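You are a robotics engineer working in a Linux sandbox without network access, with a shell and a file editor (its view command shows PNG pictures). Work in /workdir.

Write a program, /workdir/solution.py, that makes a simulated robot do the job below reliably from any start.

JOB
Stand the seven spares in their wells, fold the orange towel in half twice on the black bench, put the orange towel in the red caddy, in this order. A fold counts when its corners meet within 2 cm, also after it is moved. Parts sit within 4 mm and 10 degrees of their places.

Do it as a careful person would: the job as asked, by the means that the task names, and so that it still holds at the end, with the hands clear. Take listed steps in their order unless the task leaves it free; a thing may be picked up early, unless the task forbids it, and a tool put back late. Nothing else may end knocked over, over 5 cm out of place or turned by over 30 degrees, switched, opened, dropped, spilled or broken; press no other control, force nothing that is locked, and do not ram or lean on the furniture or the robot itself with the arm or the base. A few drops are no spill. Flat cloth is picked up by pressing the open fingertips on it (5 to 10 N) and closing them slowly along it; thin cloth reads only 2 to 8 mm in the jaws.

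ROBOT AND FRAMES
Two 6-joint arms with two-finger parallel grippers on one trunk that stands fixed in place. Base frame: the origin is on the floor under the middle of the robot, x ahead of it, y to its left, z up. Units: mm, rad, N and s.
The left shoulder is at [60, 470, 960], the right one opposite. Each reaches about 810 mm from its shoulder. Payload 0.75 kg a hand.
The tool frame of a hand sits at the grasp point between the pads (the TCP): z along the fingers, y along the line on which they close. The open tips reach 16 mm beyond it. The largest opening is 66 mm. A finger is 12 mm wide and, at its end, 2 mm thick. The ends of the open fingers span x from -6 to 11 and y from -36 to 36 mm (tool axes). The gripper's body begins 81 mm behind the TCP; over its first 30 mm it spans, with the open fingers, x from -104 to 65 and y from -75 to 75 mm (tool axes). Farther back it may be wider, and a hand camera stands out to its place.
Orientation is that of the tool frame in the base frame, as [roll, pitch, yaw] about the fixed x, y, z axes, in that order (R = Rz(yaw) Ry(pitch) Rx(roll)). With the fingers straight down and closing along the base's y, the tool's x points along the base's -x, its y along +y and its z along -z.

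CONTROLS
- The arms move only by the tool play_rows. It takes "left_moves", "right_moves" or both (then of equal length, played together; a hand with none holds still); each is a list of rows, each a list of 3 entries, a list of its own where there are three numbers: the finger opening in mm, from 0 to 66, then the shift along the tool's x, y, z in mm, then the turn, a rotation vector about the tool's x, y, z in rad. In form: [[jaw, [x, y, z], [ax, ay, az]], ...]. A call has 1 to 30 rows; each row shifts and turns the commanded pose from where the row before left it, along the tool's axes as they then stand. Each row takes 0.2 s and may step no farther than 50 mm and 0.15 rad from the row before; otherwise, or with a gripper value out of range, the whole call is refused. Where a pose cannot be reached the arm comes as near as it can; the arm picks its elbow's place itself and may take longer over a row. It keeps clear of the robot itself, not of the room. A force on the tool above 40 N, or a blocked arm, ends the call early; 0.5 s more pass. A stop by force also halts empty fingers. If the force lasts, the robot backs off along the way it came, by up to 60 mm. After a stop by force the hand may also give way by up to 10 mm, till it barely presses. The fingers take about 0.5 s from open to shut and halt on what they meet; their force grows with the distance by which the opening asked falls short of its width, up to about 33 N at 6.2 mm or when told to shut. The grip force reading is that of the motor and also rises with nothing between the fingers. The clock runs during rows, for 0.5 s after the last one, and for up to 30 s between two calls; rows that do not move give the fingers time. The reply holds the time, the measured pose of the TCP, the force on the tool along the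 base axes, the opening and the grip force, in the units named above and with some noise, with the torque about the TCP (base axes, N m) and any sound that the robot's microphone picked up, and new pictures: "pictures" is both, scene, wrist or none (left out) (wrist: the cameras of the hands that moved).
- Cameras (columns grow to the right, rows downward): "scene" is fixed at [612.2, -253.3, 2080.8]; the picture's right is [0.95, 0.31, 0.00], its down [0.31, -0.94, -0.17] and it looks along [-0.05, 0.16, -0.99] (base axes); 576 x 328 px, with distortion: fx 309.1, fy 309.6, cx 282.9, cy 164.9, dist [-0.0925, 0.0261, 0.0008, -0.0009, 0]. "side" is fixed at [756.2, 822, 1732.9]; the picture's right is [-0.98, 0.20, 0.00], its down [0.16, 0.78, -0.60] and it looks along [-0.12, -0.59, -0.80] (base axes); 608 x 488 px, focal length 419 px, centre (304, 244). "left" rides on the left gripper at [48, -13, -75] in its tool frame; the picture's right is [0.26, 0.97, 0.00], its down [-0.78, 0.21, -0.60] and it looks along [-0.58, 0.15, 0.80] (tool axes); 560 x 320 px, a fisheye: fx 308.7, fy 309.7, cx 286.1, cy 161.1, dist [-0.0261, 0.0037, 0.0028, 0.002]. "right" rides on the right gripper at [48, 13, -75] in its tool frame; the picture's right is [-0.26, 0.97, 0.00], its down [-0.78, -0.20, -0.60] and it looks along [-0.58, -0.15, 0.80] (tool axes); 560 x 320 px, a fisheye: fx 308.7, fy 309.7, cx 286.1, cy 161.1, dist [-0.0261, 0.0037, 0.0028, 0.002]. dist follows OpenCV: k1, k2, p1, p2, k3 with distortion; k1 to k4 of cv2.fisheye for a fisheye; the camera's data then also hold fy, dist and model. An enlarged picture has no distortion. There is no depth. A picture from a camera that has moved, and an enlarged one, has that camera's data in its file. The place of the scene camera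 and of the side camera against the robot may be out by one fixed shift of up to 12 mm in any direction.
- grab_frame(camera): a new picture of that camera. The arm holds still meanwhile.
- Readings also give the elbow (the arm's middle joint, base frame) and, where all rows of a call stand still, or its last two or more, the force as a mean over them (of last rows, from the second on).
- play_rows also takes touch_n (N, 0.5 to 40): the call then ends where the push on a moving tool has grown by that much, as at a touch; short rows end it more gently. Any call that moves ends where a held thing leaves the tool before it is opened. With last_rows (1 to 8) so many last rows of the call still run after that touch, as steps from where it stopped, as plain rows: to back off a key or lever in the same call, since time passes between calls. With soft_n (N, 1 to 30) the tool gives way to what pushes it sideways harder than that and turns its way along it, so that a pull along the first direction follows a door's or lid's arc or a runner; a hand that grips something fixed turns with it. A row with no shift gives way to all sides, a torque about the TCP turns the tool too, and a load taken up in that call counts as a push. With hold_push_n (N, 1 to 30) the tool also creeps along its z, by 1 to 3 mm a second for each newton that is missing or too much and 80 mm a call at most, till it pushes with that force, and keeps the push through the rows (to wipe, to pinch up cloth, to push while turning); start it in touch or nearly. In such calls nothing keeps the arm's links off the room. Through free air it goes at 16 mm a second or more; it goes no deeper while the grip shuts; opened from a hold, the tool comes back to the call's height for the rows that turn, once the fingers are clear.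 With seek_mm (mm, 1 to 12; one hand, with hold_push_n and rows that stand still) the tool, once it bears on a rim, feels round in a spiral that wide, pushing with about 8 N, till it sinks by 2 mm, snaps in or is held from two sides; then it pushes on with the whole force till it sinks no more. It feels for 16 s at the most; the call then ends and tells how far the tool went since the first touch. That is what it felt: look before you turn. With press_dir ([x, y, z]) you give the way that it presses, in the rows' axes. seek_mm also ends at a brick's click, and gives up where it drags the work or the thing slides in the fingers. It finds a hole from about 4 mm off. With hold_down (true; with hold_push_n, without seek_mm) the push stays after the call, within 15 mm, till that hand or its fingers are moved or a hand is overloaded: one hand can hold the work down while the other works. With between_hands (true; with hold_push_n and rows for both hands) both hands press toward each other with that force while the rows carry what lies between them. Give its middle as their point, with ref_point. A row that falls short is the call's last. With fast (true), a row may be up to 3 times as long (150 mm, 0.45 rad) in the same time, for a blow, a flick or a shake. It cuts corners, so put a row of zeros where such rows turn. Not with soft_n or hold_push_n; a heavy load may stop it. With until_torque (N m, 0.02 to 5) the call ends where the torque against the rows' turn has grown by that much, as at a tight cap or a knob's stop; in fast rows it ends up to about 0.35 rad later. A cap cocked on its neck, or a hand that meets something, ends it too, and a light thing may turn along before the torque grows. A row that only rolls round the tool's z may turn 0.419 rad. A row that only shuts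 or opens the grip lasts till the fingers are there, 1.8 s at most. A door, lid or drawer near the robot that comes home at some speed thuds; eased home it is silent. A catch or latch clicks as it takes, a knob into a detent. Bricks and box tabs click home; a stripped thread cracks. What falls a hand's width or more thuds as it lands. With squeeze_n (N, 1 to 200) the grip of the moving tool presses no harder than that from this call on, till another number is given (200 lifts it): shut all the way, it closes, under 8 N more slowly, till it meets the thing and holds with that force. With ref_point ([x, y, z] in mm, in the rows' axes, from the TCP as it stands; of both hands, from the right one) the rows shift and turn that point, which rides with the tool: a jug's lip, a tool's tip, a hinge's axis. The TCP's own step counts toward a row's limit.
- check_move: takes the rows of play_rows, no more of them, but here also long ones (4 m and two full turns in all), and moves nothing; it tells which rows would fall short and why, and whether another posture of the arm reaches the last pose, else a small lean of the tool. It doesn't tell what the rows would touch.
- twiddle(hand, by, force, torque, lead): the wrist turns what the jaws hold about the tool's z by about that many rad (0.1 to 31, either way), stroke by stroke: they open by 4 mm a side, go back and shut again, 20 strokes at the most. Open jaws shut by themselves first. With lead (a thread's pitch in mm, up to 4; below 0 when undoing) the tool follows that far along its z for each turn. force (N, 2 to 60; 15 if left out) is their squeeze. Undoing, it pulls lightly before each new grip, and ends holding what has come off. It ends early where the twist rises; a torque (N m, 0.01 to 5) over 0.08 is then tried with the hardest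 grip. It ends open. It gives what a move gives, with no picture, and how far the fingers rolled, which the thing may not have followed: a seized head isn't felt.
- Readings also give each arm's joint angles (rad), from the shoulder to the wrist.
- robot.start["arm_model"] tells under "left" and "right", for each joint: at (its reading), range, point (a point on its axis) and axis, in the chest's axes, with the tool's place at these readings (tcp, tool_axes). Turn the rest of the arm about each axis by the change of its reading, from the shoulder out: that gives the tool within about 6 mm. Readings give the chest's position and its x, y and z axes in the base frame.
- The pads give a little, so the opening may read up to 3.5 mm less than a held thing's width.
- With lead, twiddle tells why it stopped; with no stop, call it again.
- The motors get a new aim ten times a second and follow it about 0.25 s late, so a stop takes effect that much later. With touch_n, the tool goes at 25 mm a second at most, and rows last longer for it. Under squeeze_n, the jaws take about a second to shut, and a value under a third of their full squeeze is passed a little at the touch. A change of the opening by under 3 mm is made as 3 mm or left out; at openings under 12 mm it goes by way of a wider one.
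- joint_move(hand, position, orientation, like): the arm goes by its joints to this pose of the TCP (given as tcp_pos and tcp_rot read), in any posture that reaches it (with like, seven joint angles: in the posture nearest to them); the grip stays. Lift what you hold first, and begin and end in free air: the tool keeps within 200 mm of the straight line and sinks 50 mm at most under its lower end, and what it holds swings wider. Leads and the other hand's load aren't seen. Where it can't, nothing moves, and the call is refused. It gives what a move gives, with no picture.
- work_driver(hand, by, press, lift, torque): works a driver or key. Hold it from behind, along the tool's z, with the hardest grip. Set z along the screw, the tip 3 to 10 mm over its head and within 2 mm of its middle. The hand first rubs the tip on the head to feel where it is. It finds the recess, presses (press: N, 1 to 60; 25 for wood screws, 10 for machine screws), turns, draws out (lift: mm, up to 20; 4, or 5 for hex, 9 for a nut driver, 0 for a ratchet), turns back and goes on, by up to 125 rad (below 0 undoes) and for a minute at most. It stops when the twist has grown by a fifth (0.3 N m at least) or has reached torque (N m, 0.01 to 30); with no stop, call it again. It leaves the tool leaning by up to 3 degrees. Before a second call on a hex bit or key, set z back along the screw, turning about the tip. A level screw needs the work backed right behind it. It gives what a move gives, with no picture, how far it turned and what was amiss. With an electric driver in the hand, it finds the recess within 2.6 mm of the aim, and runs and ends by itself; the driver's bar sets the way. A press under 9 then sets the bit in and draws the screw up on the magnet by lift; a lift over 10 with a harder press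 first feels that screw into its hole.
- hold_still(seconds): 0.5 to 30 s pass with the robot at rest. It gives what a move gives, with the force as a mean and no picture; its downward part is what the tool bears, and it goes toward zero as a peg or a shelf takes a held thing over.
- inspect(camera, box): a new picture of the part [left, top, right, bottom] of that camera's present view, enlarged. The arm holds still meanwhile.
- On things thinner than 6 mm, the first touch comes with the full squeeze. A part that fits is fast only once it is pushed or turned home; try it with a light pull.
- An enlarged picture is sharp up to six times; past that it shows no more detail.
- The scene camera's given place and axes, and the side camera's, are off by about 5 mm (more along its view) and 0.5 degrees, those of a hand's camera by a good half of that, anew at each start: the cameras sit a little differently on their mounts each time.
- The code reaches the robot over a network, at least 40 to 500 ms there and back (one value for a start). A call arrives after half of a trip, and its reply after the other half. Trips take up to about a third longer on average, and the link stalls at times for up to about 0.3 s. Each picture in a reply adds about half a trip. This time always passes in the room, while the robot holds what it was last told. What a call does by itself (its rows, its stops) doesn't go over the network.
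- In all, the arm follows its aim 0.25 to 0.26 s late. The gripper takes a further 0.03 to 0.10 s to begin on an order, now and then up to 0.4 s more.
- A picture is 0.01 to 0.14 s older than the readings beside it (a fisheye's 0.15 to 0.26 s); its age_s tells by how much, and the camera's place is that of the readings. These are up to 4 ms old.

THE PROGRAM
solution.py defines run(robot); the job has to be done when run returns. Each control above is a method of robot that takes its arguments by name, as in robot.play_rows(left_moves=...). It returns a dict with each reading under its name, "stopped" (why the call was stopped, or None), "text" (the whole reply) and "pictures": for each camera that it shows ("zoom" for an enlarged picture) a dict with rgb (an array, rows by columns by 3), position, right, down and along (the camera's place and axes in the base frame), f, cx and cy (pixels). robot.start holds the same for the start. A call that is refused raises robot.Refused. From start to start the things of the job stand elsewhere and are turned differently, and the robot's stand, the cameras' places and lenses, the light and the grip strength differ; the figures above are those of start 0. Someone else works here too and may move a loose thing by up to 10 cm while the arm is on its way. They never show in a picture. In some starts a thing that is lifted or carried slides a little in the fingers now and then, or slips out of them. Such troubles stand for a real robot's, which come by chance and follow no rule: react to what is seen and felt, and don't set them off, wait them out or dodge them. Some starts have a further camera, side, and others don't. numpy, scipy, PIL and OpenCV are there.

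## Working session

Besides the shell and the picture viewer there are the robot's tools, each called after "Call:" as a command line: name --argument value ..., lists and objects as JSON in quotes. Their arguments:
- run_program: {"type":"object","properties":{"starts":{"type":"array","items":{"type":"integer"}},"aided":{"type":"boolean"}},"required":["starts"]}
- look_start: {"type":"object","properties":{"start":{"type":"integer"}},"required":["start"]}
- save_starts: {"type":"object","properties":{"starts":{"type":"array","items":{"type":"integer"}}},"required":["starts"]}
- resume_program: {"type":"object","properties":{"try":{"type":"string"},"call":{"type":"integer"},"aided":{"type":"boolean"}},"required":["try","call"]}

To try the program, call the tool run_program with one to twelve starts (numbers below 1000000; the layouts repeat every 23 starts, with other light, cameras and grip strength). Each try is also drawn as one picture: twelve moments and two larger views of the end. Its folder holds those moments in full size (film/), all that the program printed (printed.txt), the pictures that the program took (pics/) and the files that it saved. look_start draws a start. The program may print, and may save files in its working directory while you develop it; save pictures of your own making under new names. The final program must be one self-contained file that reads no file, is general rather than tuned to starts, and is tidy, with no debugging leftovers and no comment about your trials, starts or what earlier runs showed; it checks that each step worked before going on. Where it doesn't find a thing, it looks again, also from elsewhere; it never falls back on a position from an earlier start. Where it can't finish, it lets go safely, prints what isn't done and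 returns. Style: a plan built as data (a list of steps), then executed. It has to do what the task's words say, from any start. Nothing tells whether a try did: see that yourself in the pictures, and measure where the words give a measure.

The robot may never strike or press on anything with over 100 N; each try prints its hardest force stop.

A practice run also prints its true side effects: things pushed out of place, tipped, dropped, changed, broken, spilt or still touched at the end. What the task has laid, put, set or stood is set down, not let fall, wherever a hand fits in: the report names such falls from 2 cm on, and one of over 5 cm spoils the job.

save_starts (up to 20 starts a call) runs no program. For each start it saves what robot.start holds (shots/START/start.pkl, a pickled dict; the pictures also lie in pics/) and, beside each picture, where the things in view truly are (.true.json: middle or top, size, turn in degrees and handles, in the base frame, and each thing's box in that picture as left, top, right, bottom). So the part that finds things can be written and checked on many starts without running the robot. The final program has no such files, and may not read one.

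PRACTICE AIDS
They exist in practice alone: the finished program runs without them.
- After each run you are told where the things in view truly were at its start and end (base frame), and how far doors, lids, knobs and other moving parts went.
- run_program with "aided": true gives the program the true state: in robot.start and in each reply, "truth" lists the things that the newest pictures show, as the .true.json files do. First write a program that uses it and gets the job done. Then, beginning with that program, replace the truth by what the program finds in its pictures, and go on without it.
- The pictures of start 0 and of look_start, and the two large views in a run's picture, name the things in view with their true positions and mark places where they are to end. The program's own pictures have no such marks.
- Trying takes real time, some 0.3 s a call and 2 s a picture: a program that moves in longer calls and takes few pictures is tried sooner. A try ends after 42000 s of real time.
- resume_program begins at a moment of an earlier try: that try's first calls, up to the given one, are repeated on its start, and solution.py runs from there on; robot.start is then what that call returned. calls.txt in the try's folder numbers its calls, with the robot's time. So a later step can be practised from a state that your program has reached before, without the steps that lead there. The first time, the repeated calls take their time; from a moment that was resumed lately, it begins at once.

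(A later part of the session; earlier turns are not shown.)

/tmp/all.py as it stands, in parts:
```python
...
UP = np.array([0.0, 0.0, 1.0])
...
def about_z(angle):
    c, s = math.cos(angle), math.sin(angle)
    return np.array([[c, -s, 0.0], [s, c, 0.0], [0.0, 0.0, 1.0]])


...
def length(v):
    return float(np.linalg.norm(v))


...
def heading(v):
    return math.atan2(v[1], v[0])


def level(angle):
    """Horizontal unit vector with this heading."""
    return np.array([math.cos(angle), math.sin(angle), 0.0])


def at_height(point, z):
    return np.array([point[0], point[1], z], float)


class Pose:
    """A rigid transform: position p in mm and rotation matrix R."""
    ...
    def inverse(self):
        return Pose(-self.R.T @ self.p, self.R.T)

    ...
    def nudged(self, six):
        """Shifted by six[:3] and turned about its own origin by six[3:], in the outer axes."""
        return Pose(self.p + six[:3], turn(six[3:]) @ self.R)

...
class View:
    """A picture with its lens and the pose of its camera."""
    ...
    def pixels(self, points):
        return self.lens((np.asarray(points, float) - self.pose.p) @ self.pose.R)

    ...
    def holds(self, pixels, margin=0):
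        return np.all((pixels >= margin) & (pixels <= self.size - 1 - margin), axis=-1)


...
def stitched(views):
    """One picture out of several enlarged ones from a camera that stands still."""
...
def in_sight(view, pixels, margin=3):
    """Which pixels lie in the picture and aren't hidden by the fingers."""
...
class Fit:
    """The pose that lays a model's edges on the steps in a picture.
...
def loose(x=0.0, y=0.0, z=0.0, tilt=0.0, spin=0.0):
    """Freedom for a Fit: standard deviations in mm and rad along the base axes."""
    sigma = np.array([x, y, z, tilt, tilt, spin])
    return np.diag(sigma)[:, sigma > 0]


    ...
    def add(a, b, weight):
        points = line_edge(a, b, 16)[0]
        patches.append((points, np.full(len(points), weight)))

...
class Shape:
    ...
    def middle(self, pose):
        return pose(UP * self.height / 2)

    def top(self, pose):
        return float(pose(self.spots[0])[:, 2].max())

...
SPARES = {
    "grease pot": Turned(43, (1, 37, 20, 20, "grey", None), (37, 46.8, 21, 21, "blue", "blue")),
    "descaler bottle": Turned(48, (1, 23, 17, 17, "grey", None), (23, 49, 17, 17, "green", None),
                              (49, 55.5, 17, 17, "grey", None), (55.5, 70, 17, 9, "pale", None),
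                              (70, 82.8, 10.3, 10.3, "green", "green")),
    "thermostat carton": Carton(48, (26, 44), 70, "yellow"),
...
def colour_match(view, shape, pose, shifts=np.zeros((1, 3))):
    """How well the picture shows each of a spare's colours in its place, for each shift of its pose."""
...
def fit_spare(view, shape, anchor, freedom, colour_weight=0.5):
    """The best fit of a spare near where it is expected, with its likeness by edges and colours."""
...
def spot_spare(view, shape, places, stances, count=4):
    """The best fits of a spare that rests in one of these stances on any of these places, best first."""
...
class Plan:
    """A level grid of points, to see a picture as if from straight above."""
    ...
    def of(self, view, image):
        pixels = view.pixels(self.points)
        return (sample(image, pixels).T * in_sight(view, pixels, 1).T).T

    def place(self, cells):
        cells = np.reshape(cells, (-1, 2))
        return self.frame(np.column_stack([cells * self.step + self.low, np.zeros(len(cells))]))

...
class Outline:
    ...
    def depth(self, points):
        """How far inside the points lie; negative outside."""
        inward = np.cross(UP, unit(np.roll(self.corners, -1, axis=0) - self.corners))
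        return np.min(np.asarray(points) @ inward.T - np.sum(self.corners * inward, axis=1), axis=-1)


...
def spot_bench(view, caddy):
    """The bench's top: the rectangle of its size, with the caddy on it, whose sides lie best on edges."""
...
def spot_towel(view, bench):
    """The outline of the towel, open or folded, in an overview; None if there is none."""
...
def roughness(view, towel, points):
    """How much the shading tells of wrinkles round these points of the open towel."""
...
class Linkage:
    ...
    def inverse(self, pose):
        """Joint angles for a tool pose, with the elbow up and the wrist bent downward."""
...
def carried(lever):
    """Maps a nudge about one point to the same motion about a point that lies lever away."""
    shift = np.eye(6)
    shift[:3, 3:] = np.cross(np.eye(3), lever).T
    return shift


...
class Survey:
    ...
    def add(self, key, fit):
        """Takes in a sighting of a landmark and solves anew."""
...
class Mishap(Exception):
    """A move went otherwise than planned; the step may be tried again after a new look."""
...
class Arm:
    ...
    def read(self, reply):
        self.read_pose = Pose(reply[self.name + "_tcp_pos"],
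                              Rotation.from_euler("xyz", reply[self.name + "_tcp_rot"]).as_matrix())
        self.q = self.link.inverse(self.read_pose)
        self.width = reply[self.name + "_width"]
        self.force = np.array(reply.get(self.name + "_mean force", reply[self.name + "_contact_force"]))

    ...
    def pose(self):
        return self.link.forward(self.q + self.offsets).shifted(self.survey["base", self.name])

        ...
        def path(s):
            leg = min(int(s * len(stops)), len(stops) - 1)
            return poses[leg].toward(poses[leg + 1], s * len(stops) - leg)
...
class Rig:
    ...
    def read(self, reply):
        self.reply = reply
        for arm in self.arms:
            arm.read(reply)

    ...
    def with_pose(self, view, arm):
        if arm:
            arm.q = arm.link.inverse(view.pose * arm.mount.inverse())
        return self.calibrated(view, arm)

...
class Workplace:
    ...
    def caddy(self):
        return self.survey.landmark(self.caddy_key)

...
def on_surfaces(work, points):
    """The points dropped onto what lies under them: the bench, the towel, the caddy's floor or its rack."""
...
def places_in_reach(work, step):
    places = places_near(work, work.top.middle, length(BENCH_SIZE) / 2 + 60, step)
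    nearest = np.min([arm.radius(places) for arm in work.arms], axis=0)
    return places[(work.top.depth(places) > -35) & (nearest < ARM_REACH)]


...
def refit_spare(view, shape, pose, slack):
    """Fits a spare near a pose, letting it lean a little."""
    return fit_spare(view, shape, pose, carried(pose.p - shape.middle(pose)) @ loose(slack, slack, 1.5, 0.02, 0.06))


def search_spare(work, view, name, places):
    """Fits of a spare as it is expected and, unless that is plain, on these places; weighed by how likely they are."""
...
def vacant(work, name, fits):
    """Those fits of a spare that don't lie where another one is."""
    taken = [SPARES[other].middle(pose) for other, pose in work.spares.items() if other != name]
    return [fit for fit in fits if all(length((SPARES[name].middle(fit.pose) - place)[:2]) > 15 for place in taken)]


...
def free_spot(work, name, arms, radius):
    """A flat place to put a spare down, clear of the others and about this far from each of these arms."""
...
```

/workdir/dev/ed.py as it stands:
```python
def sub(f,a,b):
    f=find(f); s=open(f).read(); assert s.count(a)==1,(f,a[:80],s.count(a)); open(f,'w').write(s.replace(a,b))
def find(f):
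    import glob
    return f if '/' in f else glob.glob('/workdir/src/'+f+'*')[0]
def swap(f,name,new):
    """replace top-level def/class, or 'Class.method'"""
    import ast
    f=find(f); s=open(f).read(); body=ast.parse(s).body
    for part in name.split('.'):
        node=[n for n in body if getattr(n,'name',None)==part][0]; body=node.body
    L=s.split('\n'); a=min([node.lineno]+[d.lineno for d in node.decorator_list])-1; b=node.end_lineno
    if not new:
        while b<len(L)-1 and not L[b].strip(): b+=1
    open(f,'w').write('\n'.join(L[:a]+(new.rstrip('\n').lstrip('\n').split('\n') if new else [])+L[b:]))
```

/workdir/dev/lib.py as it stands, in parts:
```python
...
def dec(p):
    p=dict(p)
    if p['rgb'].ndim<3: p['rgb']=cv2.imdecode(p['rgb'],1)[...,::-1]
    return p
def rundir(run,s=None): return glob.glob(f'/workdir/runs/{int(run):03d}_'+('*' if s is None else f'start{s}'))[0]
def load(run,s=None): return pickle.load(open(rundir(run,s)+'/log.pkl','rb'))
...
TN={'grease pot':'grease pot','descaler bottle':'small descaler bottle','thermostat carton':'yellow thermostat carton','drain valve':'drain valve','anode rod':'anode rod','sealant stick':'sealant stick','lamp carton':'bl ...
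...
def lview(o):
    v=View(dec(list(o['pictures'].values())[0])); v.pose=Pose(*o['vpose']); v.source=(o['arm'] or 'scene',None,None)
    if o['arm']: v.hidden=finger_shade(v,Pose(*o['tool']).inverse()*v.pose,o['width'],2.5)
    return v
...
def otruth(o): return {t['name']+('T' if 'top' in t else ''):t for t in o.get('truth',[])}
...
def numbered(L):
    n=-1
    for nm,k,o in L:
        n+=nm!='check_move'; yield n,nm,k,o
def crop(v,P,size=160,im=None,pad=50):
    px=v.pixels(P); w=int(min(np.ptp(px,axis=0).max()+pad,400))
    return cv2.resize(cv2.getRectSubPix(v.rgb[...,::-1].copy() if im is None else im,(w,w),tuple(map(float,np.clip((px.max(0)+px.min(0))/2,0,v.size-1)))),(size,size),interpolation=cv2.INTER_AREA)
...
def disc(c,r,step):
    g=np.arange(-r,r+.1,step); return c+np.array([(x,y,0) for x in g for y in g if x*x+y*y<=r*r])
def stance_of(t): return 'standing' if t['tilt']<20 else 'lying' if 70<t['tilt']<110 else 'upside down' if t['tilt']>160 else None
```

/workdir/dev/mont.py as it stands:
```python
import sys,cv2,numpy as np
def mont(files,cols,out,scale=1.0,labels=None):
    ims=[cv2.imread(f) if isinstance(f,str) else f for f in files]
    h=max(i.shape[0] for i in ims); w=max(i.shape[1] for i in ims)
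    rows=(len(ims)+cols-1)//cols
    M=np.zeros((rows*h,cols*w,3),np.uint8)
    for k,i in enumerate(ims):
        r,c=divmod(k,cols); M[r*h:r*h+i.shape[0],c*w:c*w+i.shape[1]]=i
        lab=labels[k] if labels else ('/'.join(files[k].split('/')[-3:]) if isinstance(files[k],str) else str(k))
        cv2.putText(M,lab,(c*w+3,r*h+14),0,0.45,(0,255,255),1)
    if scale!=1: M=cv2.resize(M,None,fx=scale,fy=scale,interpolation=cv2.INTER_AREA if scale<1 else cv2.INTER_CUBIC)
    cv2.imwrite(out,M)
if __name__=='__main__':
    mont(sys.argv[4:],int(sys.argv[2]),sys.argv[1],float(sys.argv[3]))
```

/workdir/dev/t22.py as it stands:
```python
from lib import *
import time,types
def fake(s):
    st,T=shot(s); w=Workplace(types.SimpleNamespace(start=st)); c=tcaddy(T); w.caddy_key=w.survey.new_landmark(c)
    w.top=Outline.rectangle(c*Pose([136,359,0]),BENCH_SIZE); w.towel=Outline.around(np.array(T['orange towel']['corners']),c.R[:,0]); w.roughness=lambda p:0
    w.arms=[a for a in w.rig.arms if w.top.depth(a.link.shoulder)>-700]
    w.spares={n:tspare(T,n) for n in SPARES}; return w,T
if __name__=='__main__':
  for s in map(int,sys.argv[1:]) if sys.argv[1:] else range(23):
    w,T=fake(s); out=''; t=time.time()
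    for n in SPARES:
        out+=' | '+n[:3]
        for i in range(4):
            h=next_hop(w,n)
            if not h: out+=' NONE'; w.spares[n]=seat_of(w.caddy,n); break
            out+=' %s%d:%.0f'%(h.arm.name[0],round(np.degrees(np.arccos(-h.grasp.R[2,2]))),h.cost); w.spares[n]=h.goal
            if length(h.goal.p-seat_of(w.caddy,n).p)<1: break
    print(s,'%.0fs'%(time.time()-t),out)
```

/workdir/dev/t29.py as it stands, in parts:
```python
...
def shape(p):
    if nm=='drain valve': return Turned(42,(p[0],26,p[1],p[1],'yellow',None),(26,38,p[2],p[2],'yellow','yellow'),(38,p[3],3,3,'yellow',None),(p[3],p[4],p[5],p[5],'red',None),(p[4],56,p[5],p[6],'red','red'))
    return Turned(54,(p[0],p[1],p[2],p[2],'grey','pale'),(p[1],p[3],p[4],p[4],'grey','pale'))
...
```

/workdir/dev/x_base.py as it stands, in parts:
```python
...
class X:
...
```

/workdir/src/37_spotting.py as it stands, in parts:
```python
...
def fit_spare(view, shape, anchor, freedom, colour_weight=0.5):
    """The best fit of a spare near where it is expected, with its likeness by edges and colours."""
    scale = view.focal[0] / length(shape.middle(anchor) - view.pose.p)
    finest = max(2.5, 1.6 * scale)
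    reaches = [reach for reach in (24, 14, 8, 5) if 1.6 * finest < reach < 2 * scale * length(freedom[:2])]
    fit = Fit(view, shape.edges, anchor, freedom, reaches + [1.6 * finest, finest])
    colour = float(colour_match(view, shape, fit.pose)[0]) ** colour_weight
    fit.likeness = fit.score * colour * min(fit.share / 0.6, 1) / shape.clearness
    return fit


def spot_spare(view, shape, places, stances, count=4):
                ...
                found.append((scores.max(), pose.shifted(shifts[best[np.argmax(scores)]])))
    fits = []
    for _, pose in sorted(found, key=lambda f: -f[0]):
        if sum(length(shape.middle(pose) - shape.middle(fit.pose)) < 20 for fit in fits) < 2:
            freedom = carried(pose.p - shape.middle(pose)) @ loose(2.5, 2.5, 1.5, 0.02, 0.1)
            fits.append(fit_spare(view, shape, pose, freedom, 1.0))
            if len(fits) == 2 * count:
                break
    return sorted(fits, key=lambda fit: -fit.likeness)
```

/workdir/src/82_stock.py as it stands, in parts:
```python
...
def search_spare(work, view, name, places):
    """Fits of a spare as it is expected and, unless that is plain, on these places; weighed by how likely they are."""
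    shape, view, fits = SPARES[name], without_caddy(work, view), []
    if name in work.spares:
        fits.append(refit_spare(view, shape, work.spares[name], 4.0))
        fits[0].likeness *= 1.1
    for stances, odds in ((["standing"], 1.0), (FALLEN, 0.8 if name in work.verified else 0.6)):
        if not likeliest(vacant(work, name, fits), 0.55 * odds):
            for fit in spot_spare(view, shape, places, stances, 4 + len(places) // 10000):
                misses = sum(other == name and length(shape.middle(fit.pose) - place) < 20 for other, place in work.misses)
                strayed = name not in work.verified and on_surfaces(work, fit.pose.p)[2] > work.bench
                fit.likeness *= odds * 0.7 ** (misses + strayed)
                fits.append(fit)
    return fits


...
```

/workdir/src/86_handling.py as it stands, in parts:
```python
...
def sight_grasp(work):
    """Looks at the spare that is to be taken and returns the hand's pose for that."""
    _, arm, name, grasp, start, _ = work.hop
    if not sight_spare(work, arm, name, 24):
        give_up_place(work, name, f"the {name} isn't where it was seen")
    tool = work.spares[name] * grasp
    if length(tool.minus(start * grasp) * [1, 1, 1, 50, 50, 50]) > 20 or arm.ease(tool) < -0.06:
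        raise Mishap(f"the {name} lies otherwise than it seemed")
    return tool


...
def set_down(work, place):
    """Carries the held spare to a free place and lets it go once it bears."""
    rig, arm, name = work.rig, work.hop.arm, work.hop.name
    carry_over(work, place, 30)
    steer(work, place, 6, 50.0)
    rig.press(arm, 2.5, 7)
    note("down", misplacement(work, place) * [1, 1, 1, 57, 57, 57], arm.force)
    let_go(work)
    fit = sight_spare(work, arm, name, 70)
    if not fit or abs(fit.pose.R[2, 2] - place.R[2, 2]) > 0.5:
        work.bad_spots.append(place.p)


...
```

Call:
run_program --starts '[200,201,204]' --aided true

```text
start 200: the program ran to its end; ended at 601 s after 407 calls; force stops 0; side effects: none; picture: runs/077_start200/film.png
truly, at the start (base frame, mm): grease pot middle [526.0, 411.0, 762.0], turned 21.0 degrees; small descaler bottle middle [477.0, 337.0, 780.0], turned 155.0 degrees; yellow thermostat carton middle [586.0, 277.0, 773.0], turned 13.0 degrees; drain valve middle [336.0, 286.0, 766.0], turned -19.0 degrees; anode rod middle [386.0, 355.0, 786.0], turned -59.0 degrees; sealant stick middle [493.0, 263.0, 774.0], turned -97.0 degrees; blue lamp carton middle [386.0, 251.0, 765.0], turned -53.0 degrees; orange towel middle [482.0, -49.0, 743.0], its own corners [[363.0, -254.0, 741.0], [616.0, -242.0, 743.0], [596.0, 156.0, 741.0], [352.0, 145.0, 741.0]], 97% lying open; black bench top [612.0, -85.0, 738.0], turned -94.0 degrees; red caddy top [450.0, -471.0, 742.0], turned -94.0 degrees; red caddy middle [452.0, -435.0, 753.0], turned -94.0 degrees
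truly, at the end (base frame, mm): grease pot middle [598.0, -335.0, 766.0], turned -43.0 degrees; small descaler bottle middle [545.0, -331.0, 784.0], turned 142.0 degrees; yellow thermostat carton middle [499.0, -327.0, 777.0], turned 86.0 degrees; drain valve middle [452.0, -323.0, 770.0], turned -125.0 degrees; anode rod middle [407.0, -319.0, 790.0], turned -152.0 degrees; sealant stick middle [493.0, 263.0, 774.0], turned -97.0 degrees; blue lamp carton middle [386.0, 251.0, 765.0], turned -53.0 degrees; orange towel middle [482.0, -49.0, 742.0], its own corners [[363.0, -254.0, 741.0], [616.0, -242.0, 743.0], [596.0, 156.0, 741.0], [350.0, 145.0, 741.0]], 98% lying open; black bench top [612.0, -85.0, 738.0], turned -94.0 degrees; red caddy top [450.0, -471.0, 742.0], turned -94.0 degrees; red caddy middle [452.0, -435.0, 753.0], turned -94.0 degrees

start 201: the program ran to its end; ended at 518 s after 362 calls; force stops 0; side effects: none; picture: runs/077_start201/film.png
truly, at the start (base frame, mm): grease pot middle [552.0, 302.0, 762.0], turned -140.0 degrees; small descaler bottle middle [655.0, 334.0, 780.0], turned 134.0 degrees; yellow thermostat carton middle [291.0, 328.0, 773.0], turned 167.0 degrees; drain valve middle [283.0, 494.0, 766.0], turned -38.0 degrees; anode rod middle [439.0, 411.0, 786.0], turned -90.0 degrees; sealant stick middle [350.0, 363.0, 774.0], turned -79.0 degrees; blue lamp carton middle [420.0, 305.0, 765.0], turned 10.0 degrees; orange towel middle [441.0, 38.0, 743.0], its own corners [[326.0, -169.0, 741.0], [578.0, -152.0, 743.0], [550.0, 245.0, 741.0], [307.0, 229.0, 741.0]], 97% lying open; black bench top [592.0, 19.0, 738.0], turned -89.0 degrees; red caddy top [463.0, -379.0, 742.0], turned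 -89.0 degrees; red caddy middle [462.0, -343.0, 753.0], turned -89.0 degrees
truly, at the end (base frame, mm): grease pot middle [600.0, -230.0, 766.0], turned 131.0 degrees; small descaler bottle middle [546.0, -230.0, 784.0], turned 61.0 degrees; yellow thermostat carton middle [500.0, -231.0, 777.0], turned 91.0 degrees; drain valve middle [451.0, -232.0, 770.0], turned -124.0 degrees; anode rod middle [406.0, -232.0, 790.0], turned -163.0 degrees; sealant stick middle [350.0, 363.0, 774.0], turned -79.0 degrees; blue lamp carton middle [420.0, 305.0, 765.0], turned 10.0 degrees; orange towel middle [441.0, 38.0, 742.0], its own corners [[326.0, -169.0, 741.0], [578.0, -152.0, 743.0], [550.0, 245.0, 741.0], [307.0, 229.0, 741.0]], 97% lying open; black bench top [592.0, 19.0, 738.0], turned -89.0 degrees; red caddy top [463.0, -379.0, 742.0], turned -89.0 degrees; red caddy middle [462.0, -343.0, 753.0], turned -89.0 degrees

start 204: the program ran to its end; ended at 559 s after 378 calls; force stops 0; side effects: none; picture: runs/077_start204/film.png
truly, at the start (base frame, mm): grease pot middle [174.0, 768.0, 773.0], turned 134.0 degrees; small descaler bottle middle [482.0, 511.0, 770.0], turned -111.0 degrees; yellow thermostat carton middle [438.0, 799.0, 784.0], turned 130.0 degrees; drain valve middle [250.0, 627.0, 763.0], turned 125.0 degrees; anode rod middle [121.0, 651.0, 798.0], turned -59.0 degrees; sealant stick middle [-4.0, 658.0, 785.0], turned -68.0 degrees; blue lamp carton middle [363.0, 843.0, 777.0], turned 133.0 degrees; orange towel middle [403.0, 452.0, 753.0], its own corners [[461.0, 223.0, 752.0], [633.0, 408.0, 754.0], [342.0, 677.0, 752.0], [175.0, 499.0, 752.0]], 97% lying open; black bench top [533.0, 503.0,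 749.0], turned -47.0 degrees; red caddy top [704.0, 121.0, 753.0], turned -47.0 degrees; red caddy middle [680.0, 147.0, 764.0], turned -47.0 degrees
truly, at the end (base frame, mm): grease pot middle [706.0, 322.0, 777.0], turned 132.0 degrees; small descaler bottle middle [668.0, 285.0, 795.0], turned 51.0 degrees; yellow thermostat carton middle [632.0, 253.0, 788.0], turned 133.0 degrees; drain valve middle [599.0, 222.0, 781.0], turned 160.0 degrees; anode rod middle [121.0, 651.0, 798.0], turned -59.0 degrees; sealant stick middle [-4.0, 658.0, 785.0], turned -68.0 degrees; blue lamp carton middle [363.0, 843.0, 777.0], turned 133.0 degrees; orange towel middle [403.0, 452.0, 753.0], its own corners [[461.0, 223.0, 752.0], [633.0, 408.0, 754.0], [342.0, 677.0, 752.0], [175.0, 499.0, 752.0]], 97% lying open; black bench top [533.0, 503.0, 749.0], turned -47.0 degrees; red caddy top [705.0, 121.0, 753.0], turned -47.0 degrees
While trying to stand the anode rod in its well: no hand can get at the anode rod
While trying to stand the anode rod in its well: no hand can get at the anode rod
While trying to stand the anode rod in its well: no hand can get at the anode rod
While trying to stand the anode rod in its well: the anode rod lies otherwise than it seemed
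UNFINISHED stand the anode rod in its well it went wrong 4 times
```

```bash
cd /workdir && sed -n '/STEP stand the anode/,$p' runs/077_start201/notes.txt | grep -vE "inch|steer|towel" | cut -c1-130| head -20; sed -n '/STEP stand the anode/,$p' runs/077_start204/notes.txt | grep -E "anode" | cut -c1-130| head; for n in grease descaler thermostat drain anode sealant lamp; do echo "$n: $(cat runs/06*/notes.txt runs/07*/notes.txt | grep "sight $n" | sed 's/.*(\([0-9.]*\) .*/\1/;s/.*None.*/0/' | sort -n | head -14 | tr '\n' ' ') of $(cat runs/06*/notes.txt runs/07*/notes.txt | grep -c "sight $n")"; done; grep -n "grab_frame" runs/076_start201/calls.txt | awk '$1+0>290 && $1+0<360' | cut -d: -f2 | tr '\n' ';'; ls runs/076_start201/pics | grep -E "^3[0-9]+_(left|right).png" | tr '\n' ' '
```

```text
[302] STEP stand the anode rod in its well
[307] HOP anode rod left 0.83 [435.5 416.6 739.1][ -0.9  -0.3 -15. ] [366.3  -3.5 743.7][  0.   0. -60.] [ 0.  0. 54.][180.   0. 1
[309] sight anode rod (0.68 1.00 [-6.  -2.4 -0.9  0.6  0.4 -0. ])
[312] sight anode rod (0.62 1.00 [ 0.2  0.2 -0.6  0.3  0.1 -0. ])
[314] at [ 1.8  0.7  0.2 -0.1 -0.1  0.1]
[315] shut 20.90 23.30 [ 1.5 -0.3 -0.5 -0.1 -0.3 -0. ]
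[317] hold 0 0.53 1.00 [-0.4  0.4 -0.5  1.  -0.3  0.1]
[321] hold 0 0.69 1.00 [-0.  -0.2 -0.   0.2  0.  -0. ]
[323] down [ 1.4 -1.8  0.1 -0.5 -0.1 -0.1] [ 0.4 -0.3  2.5]
[328] sight anode rod (0.62 1.00 [-0.3  1.2  0.   0.4  1.6 -0. ])
[334] HOP anode rod right 0.93 [367.7  -2.5 743.8][ 1.3  0.8 59.9] [ 407.3 -228.8  743.7][ 0.   0.  31.2] [ 0.  0. 54.][180.   0. 
[336] sight anode rod (0.53 1.00 [ 0.5 -1.3 -0.1 -0.3  0.3  0. ])
[339] sight anode rod (0.57 1.00 [ 0.  -0.   0.3 -0.1  0.   0. ])
[340] at [ 0.3  0.8  1.2  0.2 -0.2  0.1]
[341] shut 20.60 24.80 [-0.3  0.4 -2.3 -0.1  0.2 -0. ]
[343] hold 0 0.56 1.00 [-1.1 -0.   0.5  0.3 -1.   0. ]
[347] hold 0 0.48 1.00 [-0.  0.  0.  0.  0.  0.]
[347] well 0.71 0.11 0.35 [ 0.3 -0.3 -0. ]
[349] hold 0 0.51 1.00 [ 0. -0.  0.  0.  0.  0.]
[349] well 0.58 0.11 0.20 [-0.1  0.2  0.1]
[258] STEP stand the anode rod in its well
[265] MISHAP stand the anode rod in its well no hand can get at the anode rod
[291] found anode rod (0.52 [120.6 649.8 749.4][-0.2 -0.6 -0. ])
[291] MISHAP stand the anode rod in its well no hand can get at the anode rod
[317] found anode rod (0.36 [120.6 649.8 749.4][-0.2 -0.6 -0. ])
[317] MISHAP stand the anode rod in its well no hand can get at the anode rod
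[355] sweep anode rod (0.27 [ 21.1 850.9 760.5][ 4.3 89.9 47.2])
[376] HOP anode rod left 5.58 [ 21.1 850.9 760.5][ 4.3 89.9 47.2] [204.5 917.8 749.4][  0.   0. 105.] [-6.1  0.  62.5][180.  50. 1
[378] sight anode rod (0.34 0.81 [ 89.7  69.5  -0.1  11.3 -12.6 178.1])
[378] MISHAP stand the anode rod in its well the anode rod lies otherwise than it seemed
grease: 0.41 0.41 0.42 0.43 0.43 0.46 0.46 0.46 0.47 0.48 0.49 0.49 0.50 0.50  of 189
descaler: 0.29 0.33 0.34 0.34 0.34 0.34 0.37 0.38 0.38 0.38 0.39 0.39 0.39 0.39  of 199
thermostat: 0 0 0 0.41 0.43 0.43 0.44 0.45 0.45 0.46 0.52 0.52 0.53 0.53  of 205
drain: 0 0 0 0 0 0 0 0.21 0.31 0.34 0.35 0.35 0.36 0.36  of 199
anode: 0.34 0.34 0.40 0.41 0.41 0.42 0.43 0.43 0.43 0.44 0.45 0.45 0.45 0.46  of 188
sealant: 0.37 0.38 0.40 0.41 0.42 0.45 0.46 0.48 0.49 0.50 0.50 0.51 0.51 0.51  of 173
lamp: 0 0 0 0.21 0.21 0.22 0.23 0.24 0.24 0.25 0.37 0.42 0.42 0.44  of 195
292 421.3 s grab_frame;306 440.6 s grab_frame;309 444.5 s grab_frame;313 449.6 s grab_frame;316 452.5 s grab_frame;321 459.9 s grab_frame;325 468.9 s grab_frame;332 479.4 s grab_frame;335 484.1 s grab_frame;340 489.2 s grab_frame;345 495.9 s grab_frame;300_left.png 309_right.png 312_right.png 317_right.png 322_right.png 324_right.png 339_right.png 346_left.png 349_left.png 354_left.png 359_left.png 366_left.png 374_right.png 
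```

```bash
cd /workdir/dev && cat ../runs/076_start201/pics/374_right.json | cut -c1-600; ls ../runs/076_start201/pics | grep png | awk -F'[_.]' '$1>=366 && $1<=480{printf "%s%s ",$1,substr($2,1,1)}'; cat > raw.py <<'E'
from lib import *
def ckpt(run,s,n=None):
    d=rundir(run,s); n=n or max(int(re.search(r'ck(\d+)',f)[1]) for f in glob.glob(d+'/ck*.pkl'))
    class U(pickle.Unpickler):
        def persistent_load(s,i): return None if i=='ROBOT' else globals()[i]
    return U(open(f'{d}/ck{n}.pkl','rb')).load()
def rawview(w,run,s,n):
    f=glob.glob(rundir(run,s)+'/pics/%03d_*.png'%n)[0]; p=json.load(open(f[:-3]+'json')); p=p.get('camera',p) if isinstance(p.get('camera'),dict) else p; p['rgb']=cv2.imread(f)[...,::-1].copy()
    arm={'left':w.rig.arms[0],'right':w.rig.arms[1]}.get(f.split('_')[-1][:-4]); 
    if arm: arm.width=66
    return w.rig.with_pose(View(p),arm)
def tag(**k): pass
E
```

```text
{"position": [349.5, -82.4, 939.2], "right": [-0.7307, 0.6791, 0.0693], "down": [0.5139, 0.4805, 0.7107], "along": [0.4493, 0.5549, -0.7002], "f": 308.7, "cx": 286.1, "cy": 161.1, "fy": 309.7, "dist": [-0.0261, 0.0037, 0.0028, 0.002], "model": "fisheye", "age_s": 0.182}
366l 368z 369s 370z 371z 372z 374r 378z 379s 380z 381z 382z 383z 384z 385z 386z 387z 388z 389z 390z 391z 392z 393z 394z 395z 398z 399s 400z 401z 402z 403z 404z 405z 406z 407z 408z 409z 410z 411z 412z 413z 414z 415z 418z 419s 420z 421z 422z 423z 424z 425z 426z 427z 428z 429z 430z 431z 432z 433z 434z 435z 437r 440l 442l 445l 447z 448z 449z 450z 451z 452z 453z 454z 455z 456z 457z 458z 459z 460z 462l 467z 468s 469z 470z 471z 472z 473z 474z 475z 476z 477z 478z 479z 480z 
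```

```bash
cd /workdir/dev && cat > t81.py <<'E'
from raw import *
w=ckpt(77,201,302); name='anode rod'; sh=SPARES[name]; w.verified.add(name); w.spares.pop(name)
P=Pose([407,-4,w.bench+4]); ims=[];lab=[]
V={n:rawview(w,76,201,n) for n in (366,371,374,567,652,654)}
V['mos']=stitched([rawview(w,76,201,n) for n in range(383,396)])
for n,v in V.items():
    places=places_in_reach(w,4.); 
    if n!='mos': places=places[np.linalg.norm(places-P.p,axis=1)<220]
    fits=sorted(vacant(w,name,search_spare(w,v,name,places)),key=lambda f:-f.likeness)
    f=refit_spare(v,sh,P,4.)
    print(n,'true %.2f score %.2f colour %.2f'%(f.likeness,f.score,colour_match(v,sh,f.pose)[0]),[(round(f.likeness,2),f.pose.p.round().tolist()[:2],round(f.pose.R[2,2])) for f in fits[:3]])
    ims.append(crop(v,P(sh.spots[0]),220,pad=90)); lab.append(str(n))
mont(ims,7,'/workdir/view/a.png',labels=lab)
E
python3 t81.py
```

```text
366 true 0.26 score 0.25 colour 0.74 [(0.32, [236.0, -71.0], 0), (0.32, [237.0, -69.0], 0), (0.31, [237.0, -96.0], 0)]
371 true 0.00 score 0.00 colour 0.05 [(0.36, [318.0, 45.0], 0), (0.33, [402.0, 45.0], 0), (0.23, [229.0, 116.0], -1)]
374 true 0.10 score 0.10 colour 0.74 [(0.3, [579.0, -41.0], 0), (0.27, [580.0, -44.0], 0), (0.26, [236.0, 81.0], 0)]
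567 true 0.20 score 0.20 colour 0.78 [(0.3, [227.0, 61.0], 0), (0.27, [228.0, 4.0], 0), (0.25, [218.0, 53.0], -1)]
652 true 0.18 score 0.18 colour 0.70 [(0.4, [318.0, -181.0], 0), (0.39, [366.0, -178.0], 0), (0.38, [414.0, -174.0], 0)]
654 true 0.20 score 0.19 colour 0.78 [(0.3, [228.0, 33.0], 0), (0.24, [218.0, 53.0], -1), (0.21, [203.0, 36.0], 0)]
mos true 0.20 score 0.20 colour 0.72 [(0.31, [483.0, -197.0], 0), (0.28, [590.0, -195.0], 0), (0.28, [400.0, 1.0], 1)]
```

View /workdir/view/a.png

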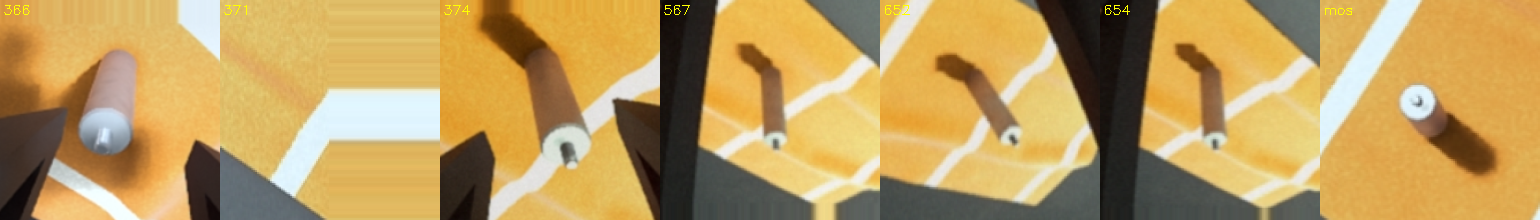

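```bash
cd /workdir/dev && cat > t82.py <<'E'
from raw import *
w=ckpt(77,201,302); name='anode rod'; sh=SPARES[name]
P=Pose([407,-4,w.bench+4])
V={n:rawview(w,76,201,n) for n in (366,374,567,652,654)}
V['mos']=stitched([rawview(w,76,201,n) for n in range(383,396)])
for n,v in V.items():
    f=fit_spare(v,sh,P,carried(P.p-sh.middle(P))@loose(4,4,2,.08,.06))
    print(n,'%.2f'%f.likeness,f.pose.p-[0,0,w.bench],np.degrees(f.pose.R[:2,2]))
print('bench err',w.caddy.inverse()(w.top.middle)-[136,359,0])
v=rawview(w,76,201,370); t=spot_towel(v,w.top); X=np.arange(310,560,10.); print(dict(zip(X.astype(int).tolist(),roughness(v,t,np.array([[x,-4,w.bench] for x in X])).round(1).astype(float).round(1).tolist())))
for n in (2,3,4,5):
    try: v=rawview(w,76,201,n); print(n,v.size,w.caddy.inverse()(spot_bench(v,w.caddy).middle)-[136,359,0])
    except Exception as e: pass
E
python3 t82.py
```

```text
366 0.59 [407.75  -4.86   2.98] [-3.86  3.33]
374 0.51 [408.66  -4.96   3.69] [-3.84  4.55]
567 0.51 [409.11  -4.91   3.79] [-3.8   4.11]
652 0.51 [408.24  -5.35   4.03] [-3.71  4.78]
654 0.53 [409.07  -5.8    3.9 ] [-3.55  4.4 ]
mos 0.22 [408.24  -3.33   4.  ] [-1.67 -0.63]
bench err [-4.67  9.93  0.  ]
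{310: 0.0, 320: 0.0, 330: 0.0, 340: 0.1, 350: 0.2, 360: 0.3, 370: 0.6, 380: 1.0, 390: 1.4, 400: 1.6, 410: 1.6, 420: 1.5, 430: 1.2, 440: 0.8, 450: 0.5, 460: 0.3, 470: 0.1, 480: 0.1, 490: 0.1, 500: 0.1, 510: 0.1, 520: 0.1, 530: 0.0, 540: 0.0, 550: 0.0}
2 [576 328] [-6.  6.  0.]
3 [576 326] [-6. -4.  0.]
4 [576 328] [-6.  6.  0.]
5 [576 328] [-6.  6.  0.]
```

```bash
cd /workdir/dev && ls ../runs/076_start201/pics | grep png | awk -F'[_.]' '$1>=339 && $1<=346{printf "%s%s ",$1,substr($2,1,1)}'; cat > t83.py <<'E'
from raw import *
w=ckpt(77,201,302); name='anode rod'; sh=SPARES[name]
v=rawview(w,76,201,343); t=spot_towel(v,w.top); X=np.arange(310,560,10.); print(dict(zip(X.astype(int).tolist(),roughness(v,t,np.array([[x,-4,w.bench] for x in X])).astype(float).round(2).tolist())))
w.towel=t; w.roughness=lambda p:roughness(v,t,p); print(free_spot(w,name,w.arms,560).p)
plan = Plan(Pose(t.middle + 4 * UP, about_z(heading(t.across))), (150, 225), 1.0)
im=plan.of(v,v.rgb.astype(np.float32)).astype(np.uint8)[...,::-1]; r=roughness(v,t,plan.points[::3,::3].reshape(-1,3)).reshape(plan.points[::3,::3].shape[:2])
mont([im.copy(),cv2.resize(cv2.applyColorMap(np.clip(r*255,0,255).astype(np.uint8),2),im.shape[1::-1])],2,'/workdir/view/a.png'); print((plan.frame.inverse()(np.array([407,-4,0.]))[:2]+[150,225]))
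E
python3 t83.py; cat ../runs/06[78]*/notes.txt ../runs/077*/notes.txt | grep -A1 " down " | grep sight | sed 's/.*\[//;s/\].*//' | awk '{t=sqrt($4*$4+$5*$5); h[int(t)]++} END{for(k in h) printf "%s:%s ",k,h[k]}'
```

```text
339r 341z 342s 343z 344z 346l {310: 0.28, 320: 0.35, 330: 0.38, 340: 0.4, 350: 0.41, 360: 0.42, 370: 0.41, 380: 0.39, 390: 0.35, 400: 0.31, 410: 0.29, 420: 0.29, 430: 0.3, 440: 0.34, 450: 0.44, 460: 0.58, 470: 0.71, 480: 0.81, 490: 0.85, 500: 0.86, 510: 0.85, 520: 0.79, 530: 0.59, 540: 0.39, 550: 0.31}
[406.33  -3.54 743.69]
[113.62 179.71]
0:129 1:13 
```

View /workdir/view/a.png

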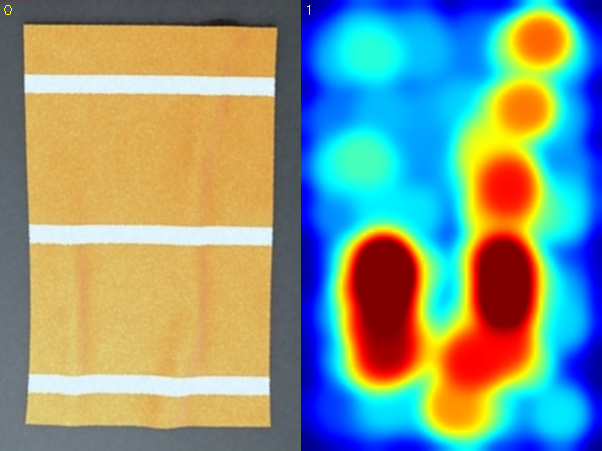

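```bash
cd /workdir/dev && cat ev.sh; cat t67.py; cat t68.py | head -30; grep -l "89\.[0-9] .*\]\[.*HOP\|HOP.* \(8[5-9]\|90\)\.[0-9 ] " ../runs/0[4-7]*/notes.txt | sed 's/.*runs.//;s/.notes.txt//' | tr '\n' ' '
```

```text
#!/bin/bash
for r in "$@"; do for i in 0 1; do (OMP_NUM_THREADS=1 python3 t30.py $i $r; mv /tmp/ev$i.pkl /tmp/ev_${r}_$i.pkl) & done; wait; done
python3 - "$@" <<'E2'
from lib import *
O=[o for r in sys.argv[1:] for i in (0,1) for o in pickle.load(open(f'/tmp/ev_{r}_{i}.pkl','rb'))]
for cam in('scene','hand'):
    for nm in SPARES:
        X=[o for o in O if o[:2]==(cam,nm)]; a=np.array([o[4] for o in X]); c=np.array([o[6] for o in X])
        print(cam,nm[:8],len(X),'true',np.percentile(a,[0,10,50]).round(2),'false',np.percentile(c,[50,90,100]).round(2),[(o[2],o[3],round(o[4],2),round(o[6],2)) for o in sorted(X,key=lambda o:o[4]-o[6]) if o[4]<max(1.15*o[6],.22)][:4])
E2
from lib import *
nm=sys.argv[1]; ims=[];lab=[]; sh=SPARES[nm]
for a in sys.argv[2:]:
    r,s=a.split(':'); L=load(r,s); C={'scene':[],'hand':[]}
    for n,_,k,o in numbered(L):
        if o['pictures'] and o.get('vpose') and o.get('bench') and TN[nm] in otruth(o) and n>38:
            t=otruth(o)[TN[nm]]; kind='scene' if k['camera']=='scene' else 'hand'
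            if len(C[kind])>(0 if kind=='scene' else 12): continue
            v=lview(o)
            if v.holds(v.pixels(t['centre']),30) and (v.focal[0]>1200 if kind=='scene' else length(v.pose.p-t['centre'])<420 and in_sight(v,v.pixels(np.array([t['centre']]))).all()): C[kind].append((n,v,t))
    for n,v,t in C['scene']+C['hand'][::4][:3]:
        P=disc(np.array(t['centre'][:2]+[t['foot_top_z'][0]]),14,3.); F=spot_spare(v,sh,P,['standing']); f=F[0] if F else None
        pose=f.pose if f else Pose(P.mean(0))
        ims.append(crop(v,pose(sh.creases[0]),size=170,pad=12)); lab.append('%s e%.2f c%.2f'%(s,f.score if f else 0,colour_match(v,sh,pose)[0]))
mont(ims,8,'/workdir/view/a.png',labels=lab)
"""first full overview of each run through find_missing"""
from lib import *
import lib
from t22 import fake
lib.note=lambda *a:None
D=[(r,s) for r in map(int,sys.argv[2:]) for s in starts(r)][int(sys.argv[1])::2]; ok=0
for r,s in D:
    try: L=load(r,s)[:75]
    except Exception: continue
    M=[m for m in mosaics(L) if len(m[1])>9]
    if not M: continue
    n,grp,T=M[0]; w,T0=fake(s%23); v=stitched([lview(o) for o in grp]); w.survey['bench'][0]=grp[0]['bench']
    w.towel=Outline([o for _,_,o in L if np.shape(o.get('corners'))==(4,3)][0]['corners']); w.spares={}; w.verified=set()
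    lib.look_over=lambda *a:v; find_missing(w)
    bad=[(nm,nm in w.spares and w.spares[nm].p[:2].round()) for nm in SPARES if nm not in w.spares or length(w.spares[nm].p[:2]-T0[TN[nm]]['centre'][:2])>20]
    ok+=not bad
    if bad: print(r,s,bad)
print('ok',ok,'of',len(D))
046_start129 046_start47 060_start122 060_start5 064_start138 064_start147 067_start138 077_start204 
```

```bash
cd /workdir/dev && cat t30.py; cat > e72.py <<'E'
from ed import *
sub('37','''    fit.likeness = fit.score * colour * min(fit.share / 0.6, 1) / shape.clearness
    return fit
''','''    score = fit.score
    if abs(fit.pose.R[2, 2]) < 0.3:  # a seam or a stripe looks like a lying spare, but runs on past its ends
        beyond = (fit.pose * Pose(UP * way * (shape.height + 8)) for way in (-1, 1))
        score -= 0.7 * max(Fit(view, shape.edges, pose, loose(1.5, 1.5), [1.6 * finest, finest]).score for pose in beyond)
    fit.likeness = max(score, 0) * colour * min(fit.share / 0.6, 1) / shape.clearness
    return fit


def refit_spare(view, shape, pose, slack, colour_weight=0.5):
    """Fits a spare near a pose; unless that is plain, also as if it leaned on the cloth."""
    def leaning(lean):
        about_middle = carried(pose.p - shape.middle(pose))
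        freedom = about_middle @ loose(slack, slack, 1.5, 0.02 + length(lean) / 5, 0.06)
        fit = fit_spare(view, shape, pose.nudged(about_middle[:, 3:] @ lean), freedom, colour_weight)
        fit.likeness *= 1 - 2 * length(lean)
        return fit

    fits = [leaning(np.zeros(3))]
    if pose.R[2, 2] > 0.8 and fits[0].likeness < 0.45:
        fits += [leaning(0.08 * level(way)) for way in np.arange(6) * math.pi / 3]
    return max(fits, key=lambda fit: fit.likeness)
''')
swap('82','refit_spare','')
E
cat > t84.py <<'E'
"""pictures with truly lying spares"""
from lib import *
F='/workdir/dev/lyingset.pkl'
if not os.path.exists(F):
    S=[]
    for d in sorted(glob.glob('/workdir/runs/0[3-7]*')):
        if not os.path.exists(d+'/log.pkl') or not os.path.exists(d+'/notes.txt') or 'lost its' not in open(d+'/notes.txt').read(): continue
        cnt={}
        for n,_,k,o in numbered(pickle.load(open(d+'/log.pkl','rb'))):
            if o['pictures'] and o.get('vpose') and o.get('bench'):
                for nm in SPARES:
                    t=otruth(o).get(TN[nm])
                    if t and stance_of(t)=='lying' and t['centre'][2]<o['bench']+60:
                        v=lview(o); kind=k['camera']=='scene'; c=np.array(t['centre'])
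                        if v.holds(v.pixels(c),60) and (v.focal[0]>1500 if kind else length(v.pose.p-c)<330 and in_sight(v,v.pixels(c[None])).all()) and cnt.get((nm,kind),0)<2-kind:
                            cnt[nm,kind]=cnt.get((nm,kind),0)+1; S.append((d[-12:],n,nm,kind,o,c))
    pickle.dump(S,open(F,'wb'))
S=pickle.load(open(F,'rb')); R={}
for d,n,nm,kind,o,c in S:
    sh=SPARES[nm]; z=c[2]-np.mean([r.p[2] for r in sh.stances['lying']]); z=o['bench']+(0 if z<o['bench']+2 else 4 if z<o['bench']+16 else 25)
    F=spot_spare(lview(o),sh,disc(at_height(c,z),25,3.5),['lying']); R.setdefault((nm[:4],kind),[]).append(round(F[0].likeness,2) if F else 0)
for k in sorted(R): print(k,R[k])
E
python3 t84.py; python3 e72.py; python3 t84.py
```

```text
"""true vs best false likeness, overhead full mosaics and hand views"""
from lib import *
from t22 import fake
import time
out=[]
def judge(F,sh,t):
    e=[length((sh.middle(f.pose)-t['centre'])[:2])<16 for f in F]; st=[abs(np.degrees(np.arccos(f.pose.R[2,2]))-t['tilt'])<25 for f in F]
    ok=[f.likeness for f,a,b in zip(F,e,st) if a and b]; ws=[f.likeness for f,a,b in zip(F,e,st) if a and not b]; bad=[f for f,a in zip(F,e) if not a]
    return max(ok,default=0),max(ws,default=0),bad[0] if bad else None
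run=int(sys.argv[2])
for s in starts(run)[int(sys.argv[1])::2]:
    L=load(run,s); w,T0=fake(s%23); M=[m for m in mosaics(L) if len(m[1])>10]; seen=set()
    for n,grp,T in M:
        todo=[nm for nm in SPARES if (nm,*T[TN[nm]]['centre']) not in seen and T[TN[nm]]['centre'][1]>-150]
        if not todo: continue
        v=stitched([lview(o) for o in grp]); w.survey['bench'][0]=grp[0]['bench']; P=places_in_reach(w,4.)
        for nm in todo:
            seen.add((nm,*T[TN[nm]]['centre'])); t0=time.time(); st=stance_of(T[TN[nm]]) or 'standing'
            a,b,c=judge(spot_spare(v,SPARES[nm],P,[st],6),SPARES[nm],T[TN[nm]]); out.append(('scene',nm,s,n,a,b,c.likeness if c else 0,c and crop(v,c.pose(SPARES[nm].creases[0]),im=draw(v,c.pose(SPARES[nm].edges(c.pose.inverse()(v.pose.p))[0]))),time.time()-t0))
    for n,_,k,o in numbered(L):
        if o.get('what')=='sight' and TN[o['name']] in otruth(o):
            nm=o['name']; t=otruth(o)[TN[nm]]; v=lview(o); t0=time.time()
            if not v.holds(v.pixels(t['centre']),20): continue
            a,b,c=judge(spot_spare(v,SPARES[nm],places_near(w,np.array(t['centre']),40),['standing']+FALLEN),SPARES[nm],t); out.append(('hand',nm,s,n,a,b,c.likeness if c else 0,c and crop(v,c.pose(SPARES[nm].creases[0]),im=draw(v,c.pose(SPARES[nm].edges(c.pose.inverse()(v.pose.p))[0]))),time.time()-t0))
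pickle.dump(out,open(f'/tmp/ev{sys.argv[1]}.pkl','wb'))
('drai', False) [0.59, 0.56]
('lamp', False) [0.64, 0.53, 0.45, 0.52]
('lamp', True) [0.61]
('drai', False) [0.59, 0.43]
('lamp', False) [0.57, 0.51, 0.43, 0.45]
('lamp', True) [0.47]
```

```bash
cd /workdir/dev && python3 - <<'E'
from ed import *
sub('37','''    return sorted(fits, key=lambda fit: -fit.likeness)
''','''    fits += [refit_spare(view, shape, fit.pose, 4.0, 1.0) for fit in sorted(fits, key=lambda fit: -fit.likeness)[:1]]
    return sorted(fits, key=lambda fit: -fit.likeness)
''')
sub('86','''        raise Mishap(f"the {name} lies otherwise than it seemed")''','''        work.misses.append((name, SPARES[name].middle(start)))
        raise Mishap(f"the {name} lies otherwise than it seemed")''')
sub('86','''    if not fit or abs(fit.pose.R[2, 2] - place.R[2, 2]) > 0.5:''','''    if not fit or abs(math.acos(min(fit.pose.R[2, 2], 1)) - math.acos(min(place.R[2, 2], 1))) > 0.06:''')
E
python3 t81.py; python3 t84.py; python3 t68.py 0 60 64 67 68 77 & python3 t68.py 1 60 64 67 68 77; wait
```

```text
366 true 0.49 score 0.54 colour 0.84 [(0.46, [408.0, -5.0], 1), (0.31, [402.0, 1.0], 1), (0.22, [587.0, -101.0], 1)]
371 true 0.00 score 0.00 colour 0.05 [(0.37, [317.0, 45.0], 0), (0.36, [318.0, 45.0], 0), (0.33, [402.0, 45.0], 0)]
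374 true 0.43 score 0.47 colour 0.83 [(0.3, [579.0, -42.0], 0), (0.3, [579.0, -41.0], 0), (0.27, [580.0, -44.0], 0)]
567 true 0.42 score 0.48 colour 0.81 [(0.39, [410.0, -4.0], 1), (0.25, [218.0, 52.0], -1), (0.25, [218.0, 53.0], -1)]
652 true 0.42 score 0.48 colour 0.79 [(0.38, [408.0, -6.0], 1), (0.27, [367.0, -178.0], 0), (0.25, [366.0, -178.0], 0)]
654 true 0.44 score 0.49 colour 0.80 [(0.24, [218.0, 53.0], -1), (0.24, [218.0, 53.0], -1), (0.2, [218.0, -23.0], 1)]
mos true 0.43 score 0.46 colour 0.90 [(0.28, [400.0, 1.0], 1), (0.27, [402.0, 1.0], 1), (0.24, [184.0, -570.0], 0)]
('drai', False) [0.59, 0.5]
('lamp', False) [0.57, 0.52, 0.44, 0.46]
('lamp', True) [0.49]
64 140 [('grease pot', array([643., 461.])), ('descaler bottle', array([375., 480.])), ('thermostat carton', array([560., 267.])), ('drain valve', array([546., 516.])), ('anode rod', array([480., 326.])), ('sealant stick', array([397., 346.])), ('lamp carton', array([262., 279.]))]
68 165 [('grease pot', array([520., 321.])), ('descaler bottle', array([388., 488.])), ('thermostat carton', array([489., 438.])), ('drain valve', array([392., 568.])), ('anode rod', array([374., 389.])), ('sealant stick', array([800., 420.])), ('lamp carton', array([670., 433.]))]
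ok 17 of 21
67 153 [('grease pot', array([558., 585.])), ('descaler bottle', array([603., 355.])), ('thermostat carton', array([420., 522.])), ('drain valve', array([267., 410.])), ('anode rod', array([285., 482.])), ('sealant stick', array([400., 335.])), ('lamp carton', array([336., 408.]))]
77 204 [('grease pot', False), ('descaler bottle', array([523., 498.])), ('thermostat carton', array([384., -16.])), ('drain valve', array([597., 222.])), ('anode rod', array([522., 116.])), ('sealant stick', array([702., 354.])), ('lamp carton', array([181., 612.]))]
ok 16 of 21
```

```bash
cd /workdir/dev && python3 - <<'E'
from ed import *
sub('82','''                strayed = name not in work.verified and on_surfaces(work, fit.pose.p)[2] > work.bench
                fit.likeness *= odds * 0.7 ** (misses + strayed)''','''                strayed = name not in work.verified and on_surfaces(work, fit.pose.p)[2] > work.bench
                fit.likeness *= odds * 0.7 ** (misses + strayed + (work.top.depth(shape.middle(fit.pose)) < 0))''')
from lib import *
ims=[cv2.imread('/workdir/runs/077_start204/film/'+sorted(os.listdir('/workdir/runs/077_start204/film'))[0])]
L=load(77,204); ims+=[dec(L[0][2]['pictures'][c])['rgb'][...,::-1] for c in ('scene','side') if c in L[0][2]['pictures']]
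ims+=[dec([o for n,k,o in L if n=='grab_frame'][1]['pictures']['scene'])['rgb'][...,::-1]]
mont([cv2.resize(i,None,fx=420/i.shape[0],fy=420/i.shape[0]) for i in ims],2,'/workdir/view/a.png')
E
```

```text
(no output)
```

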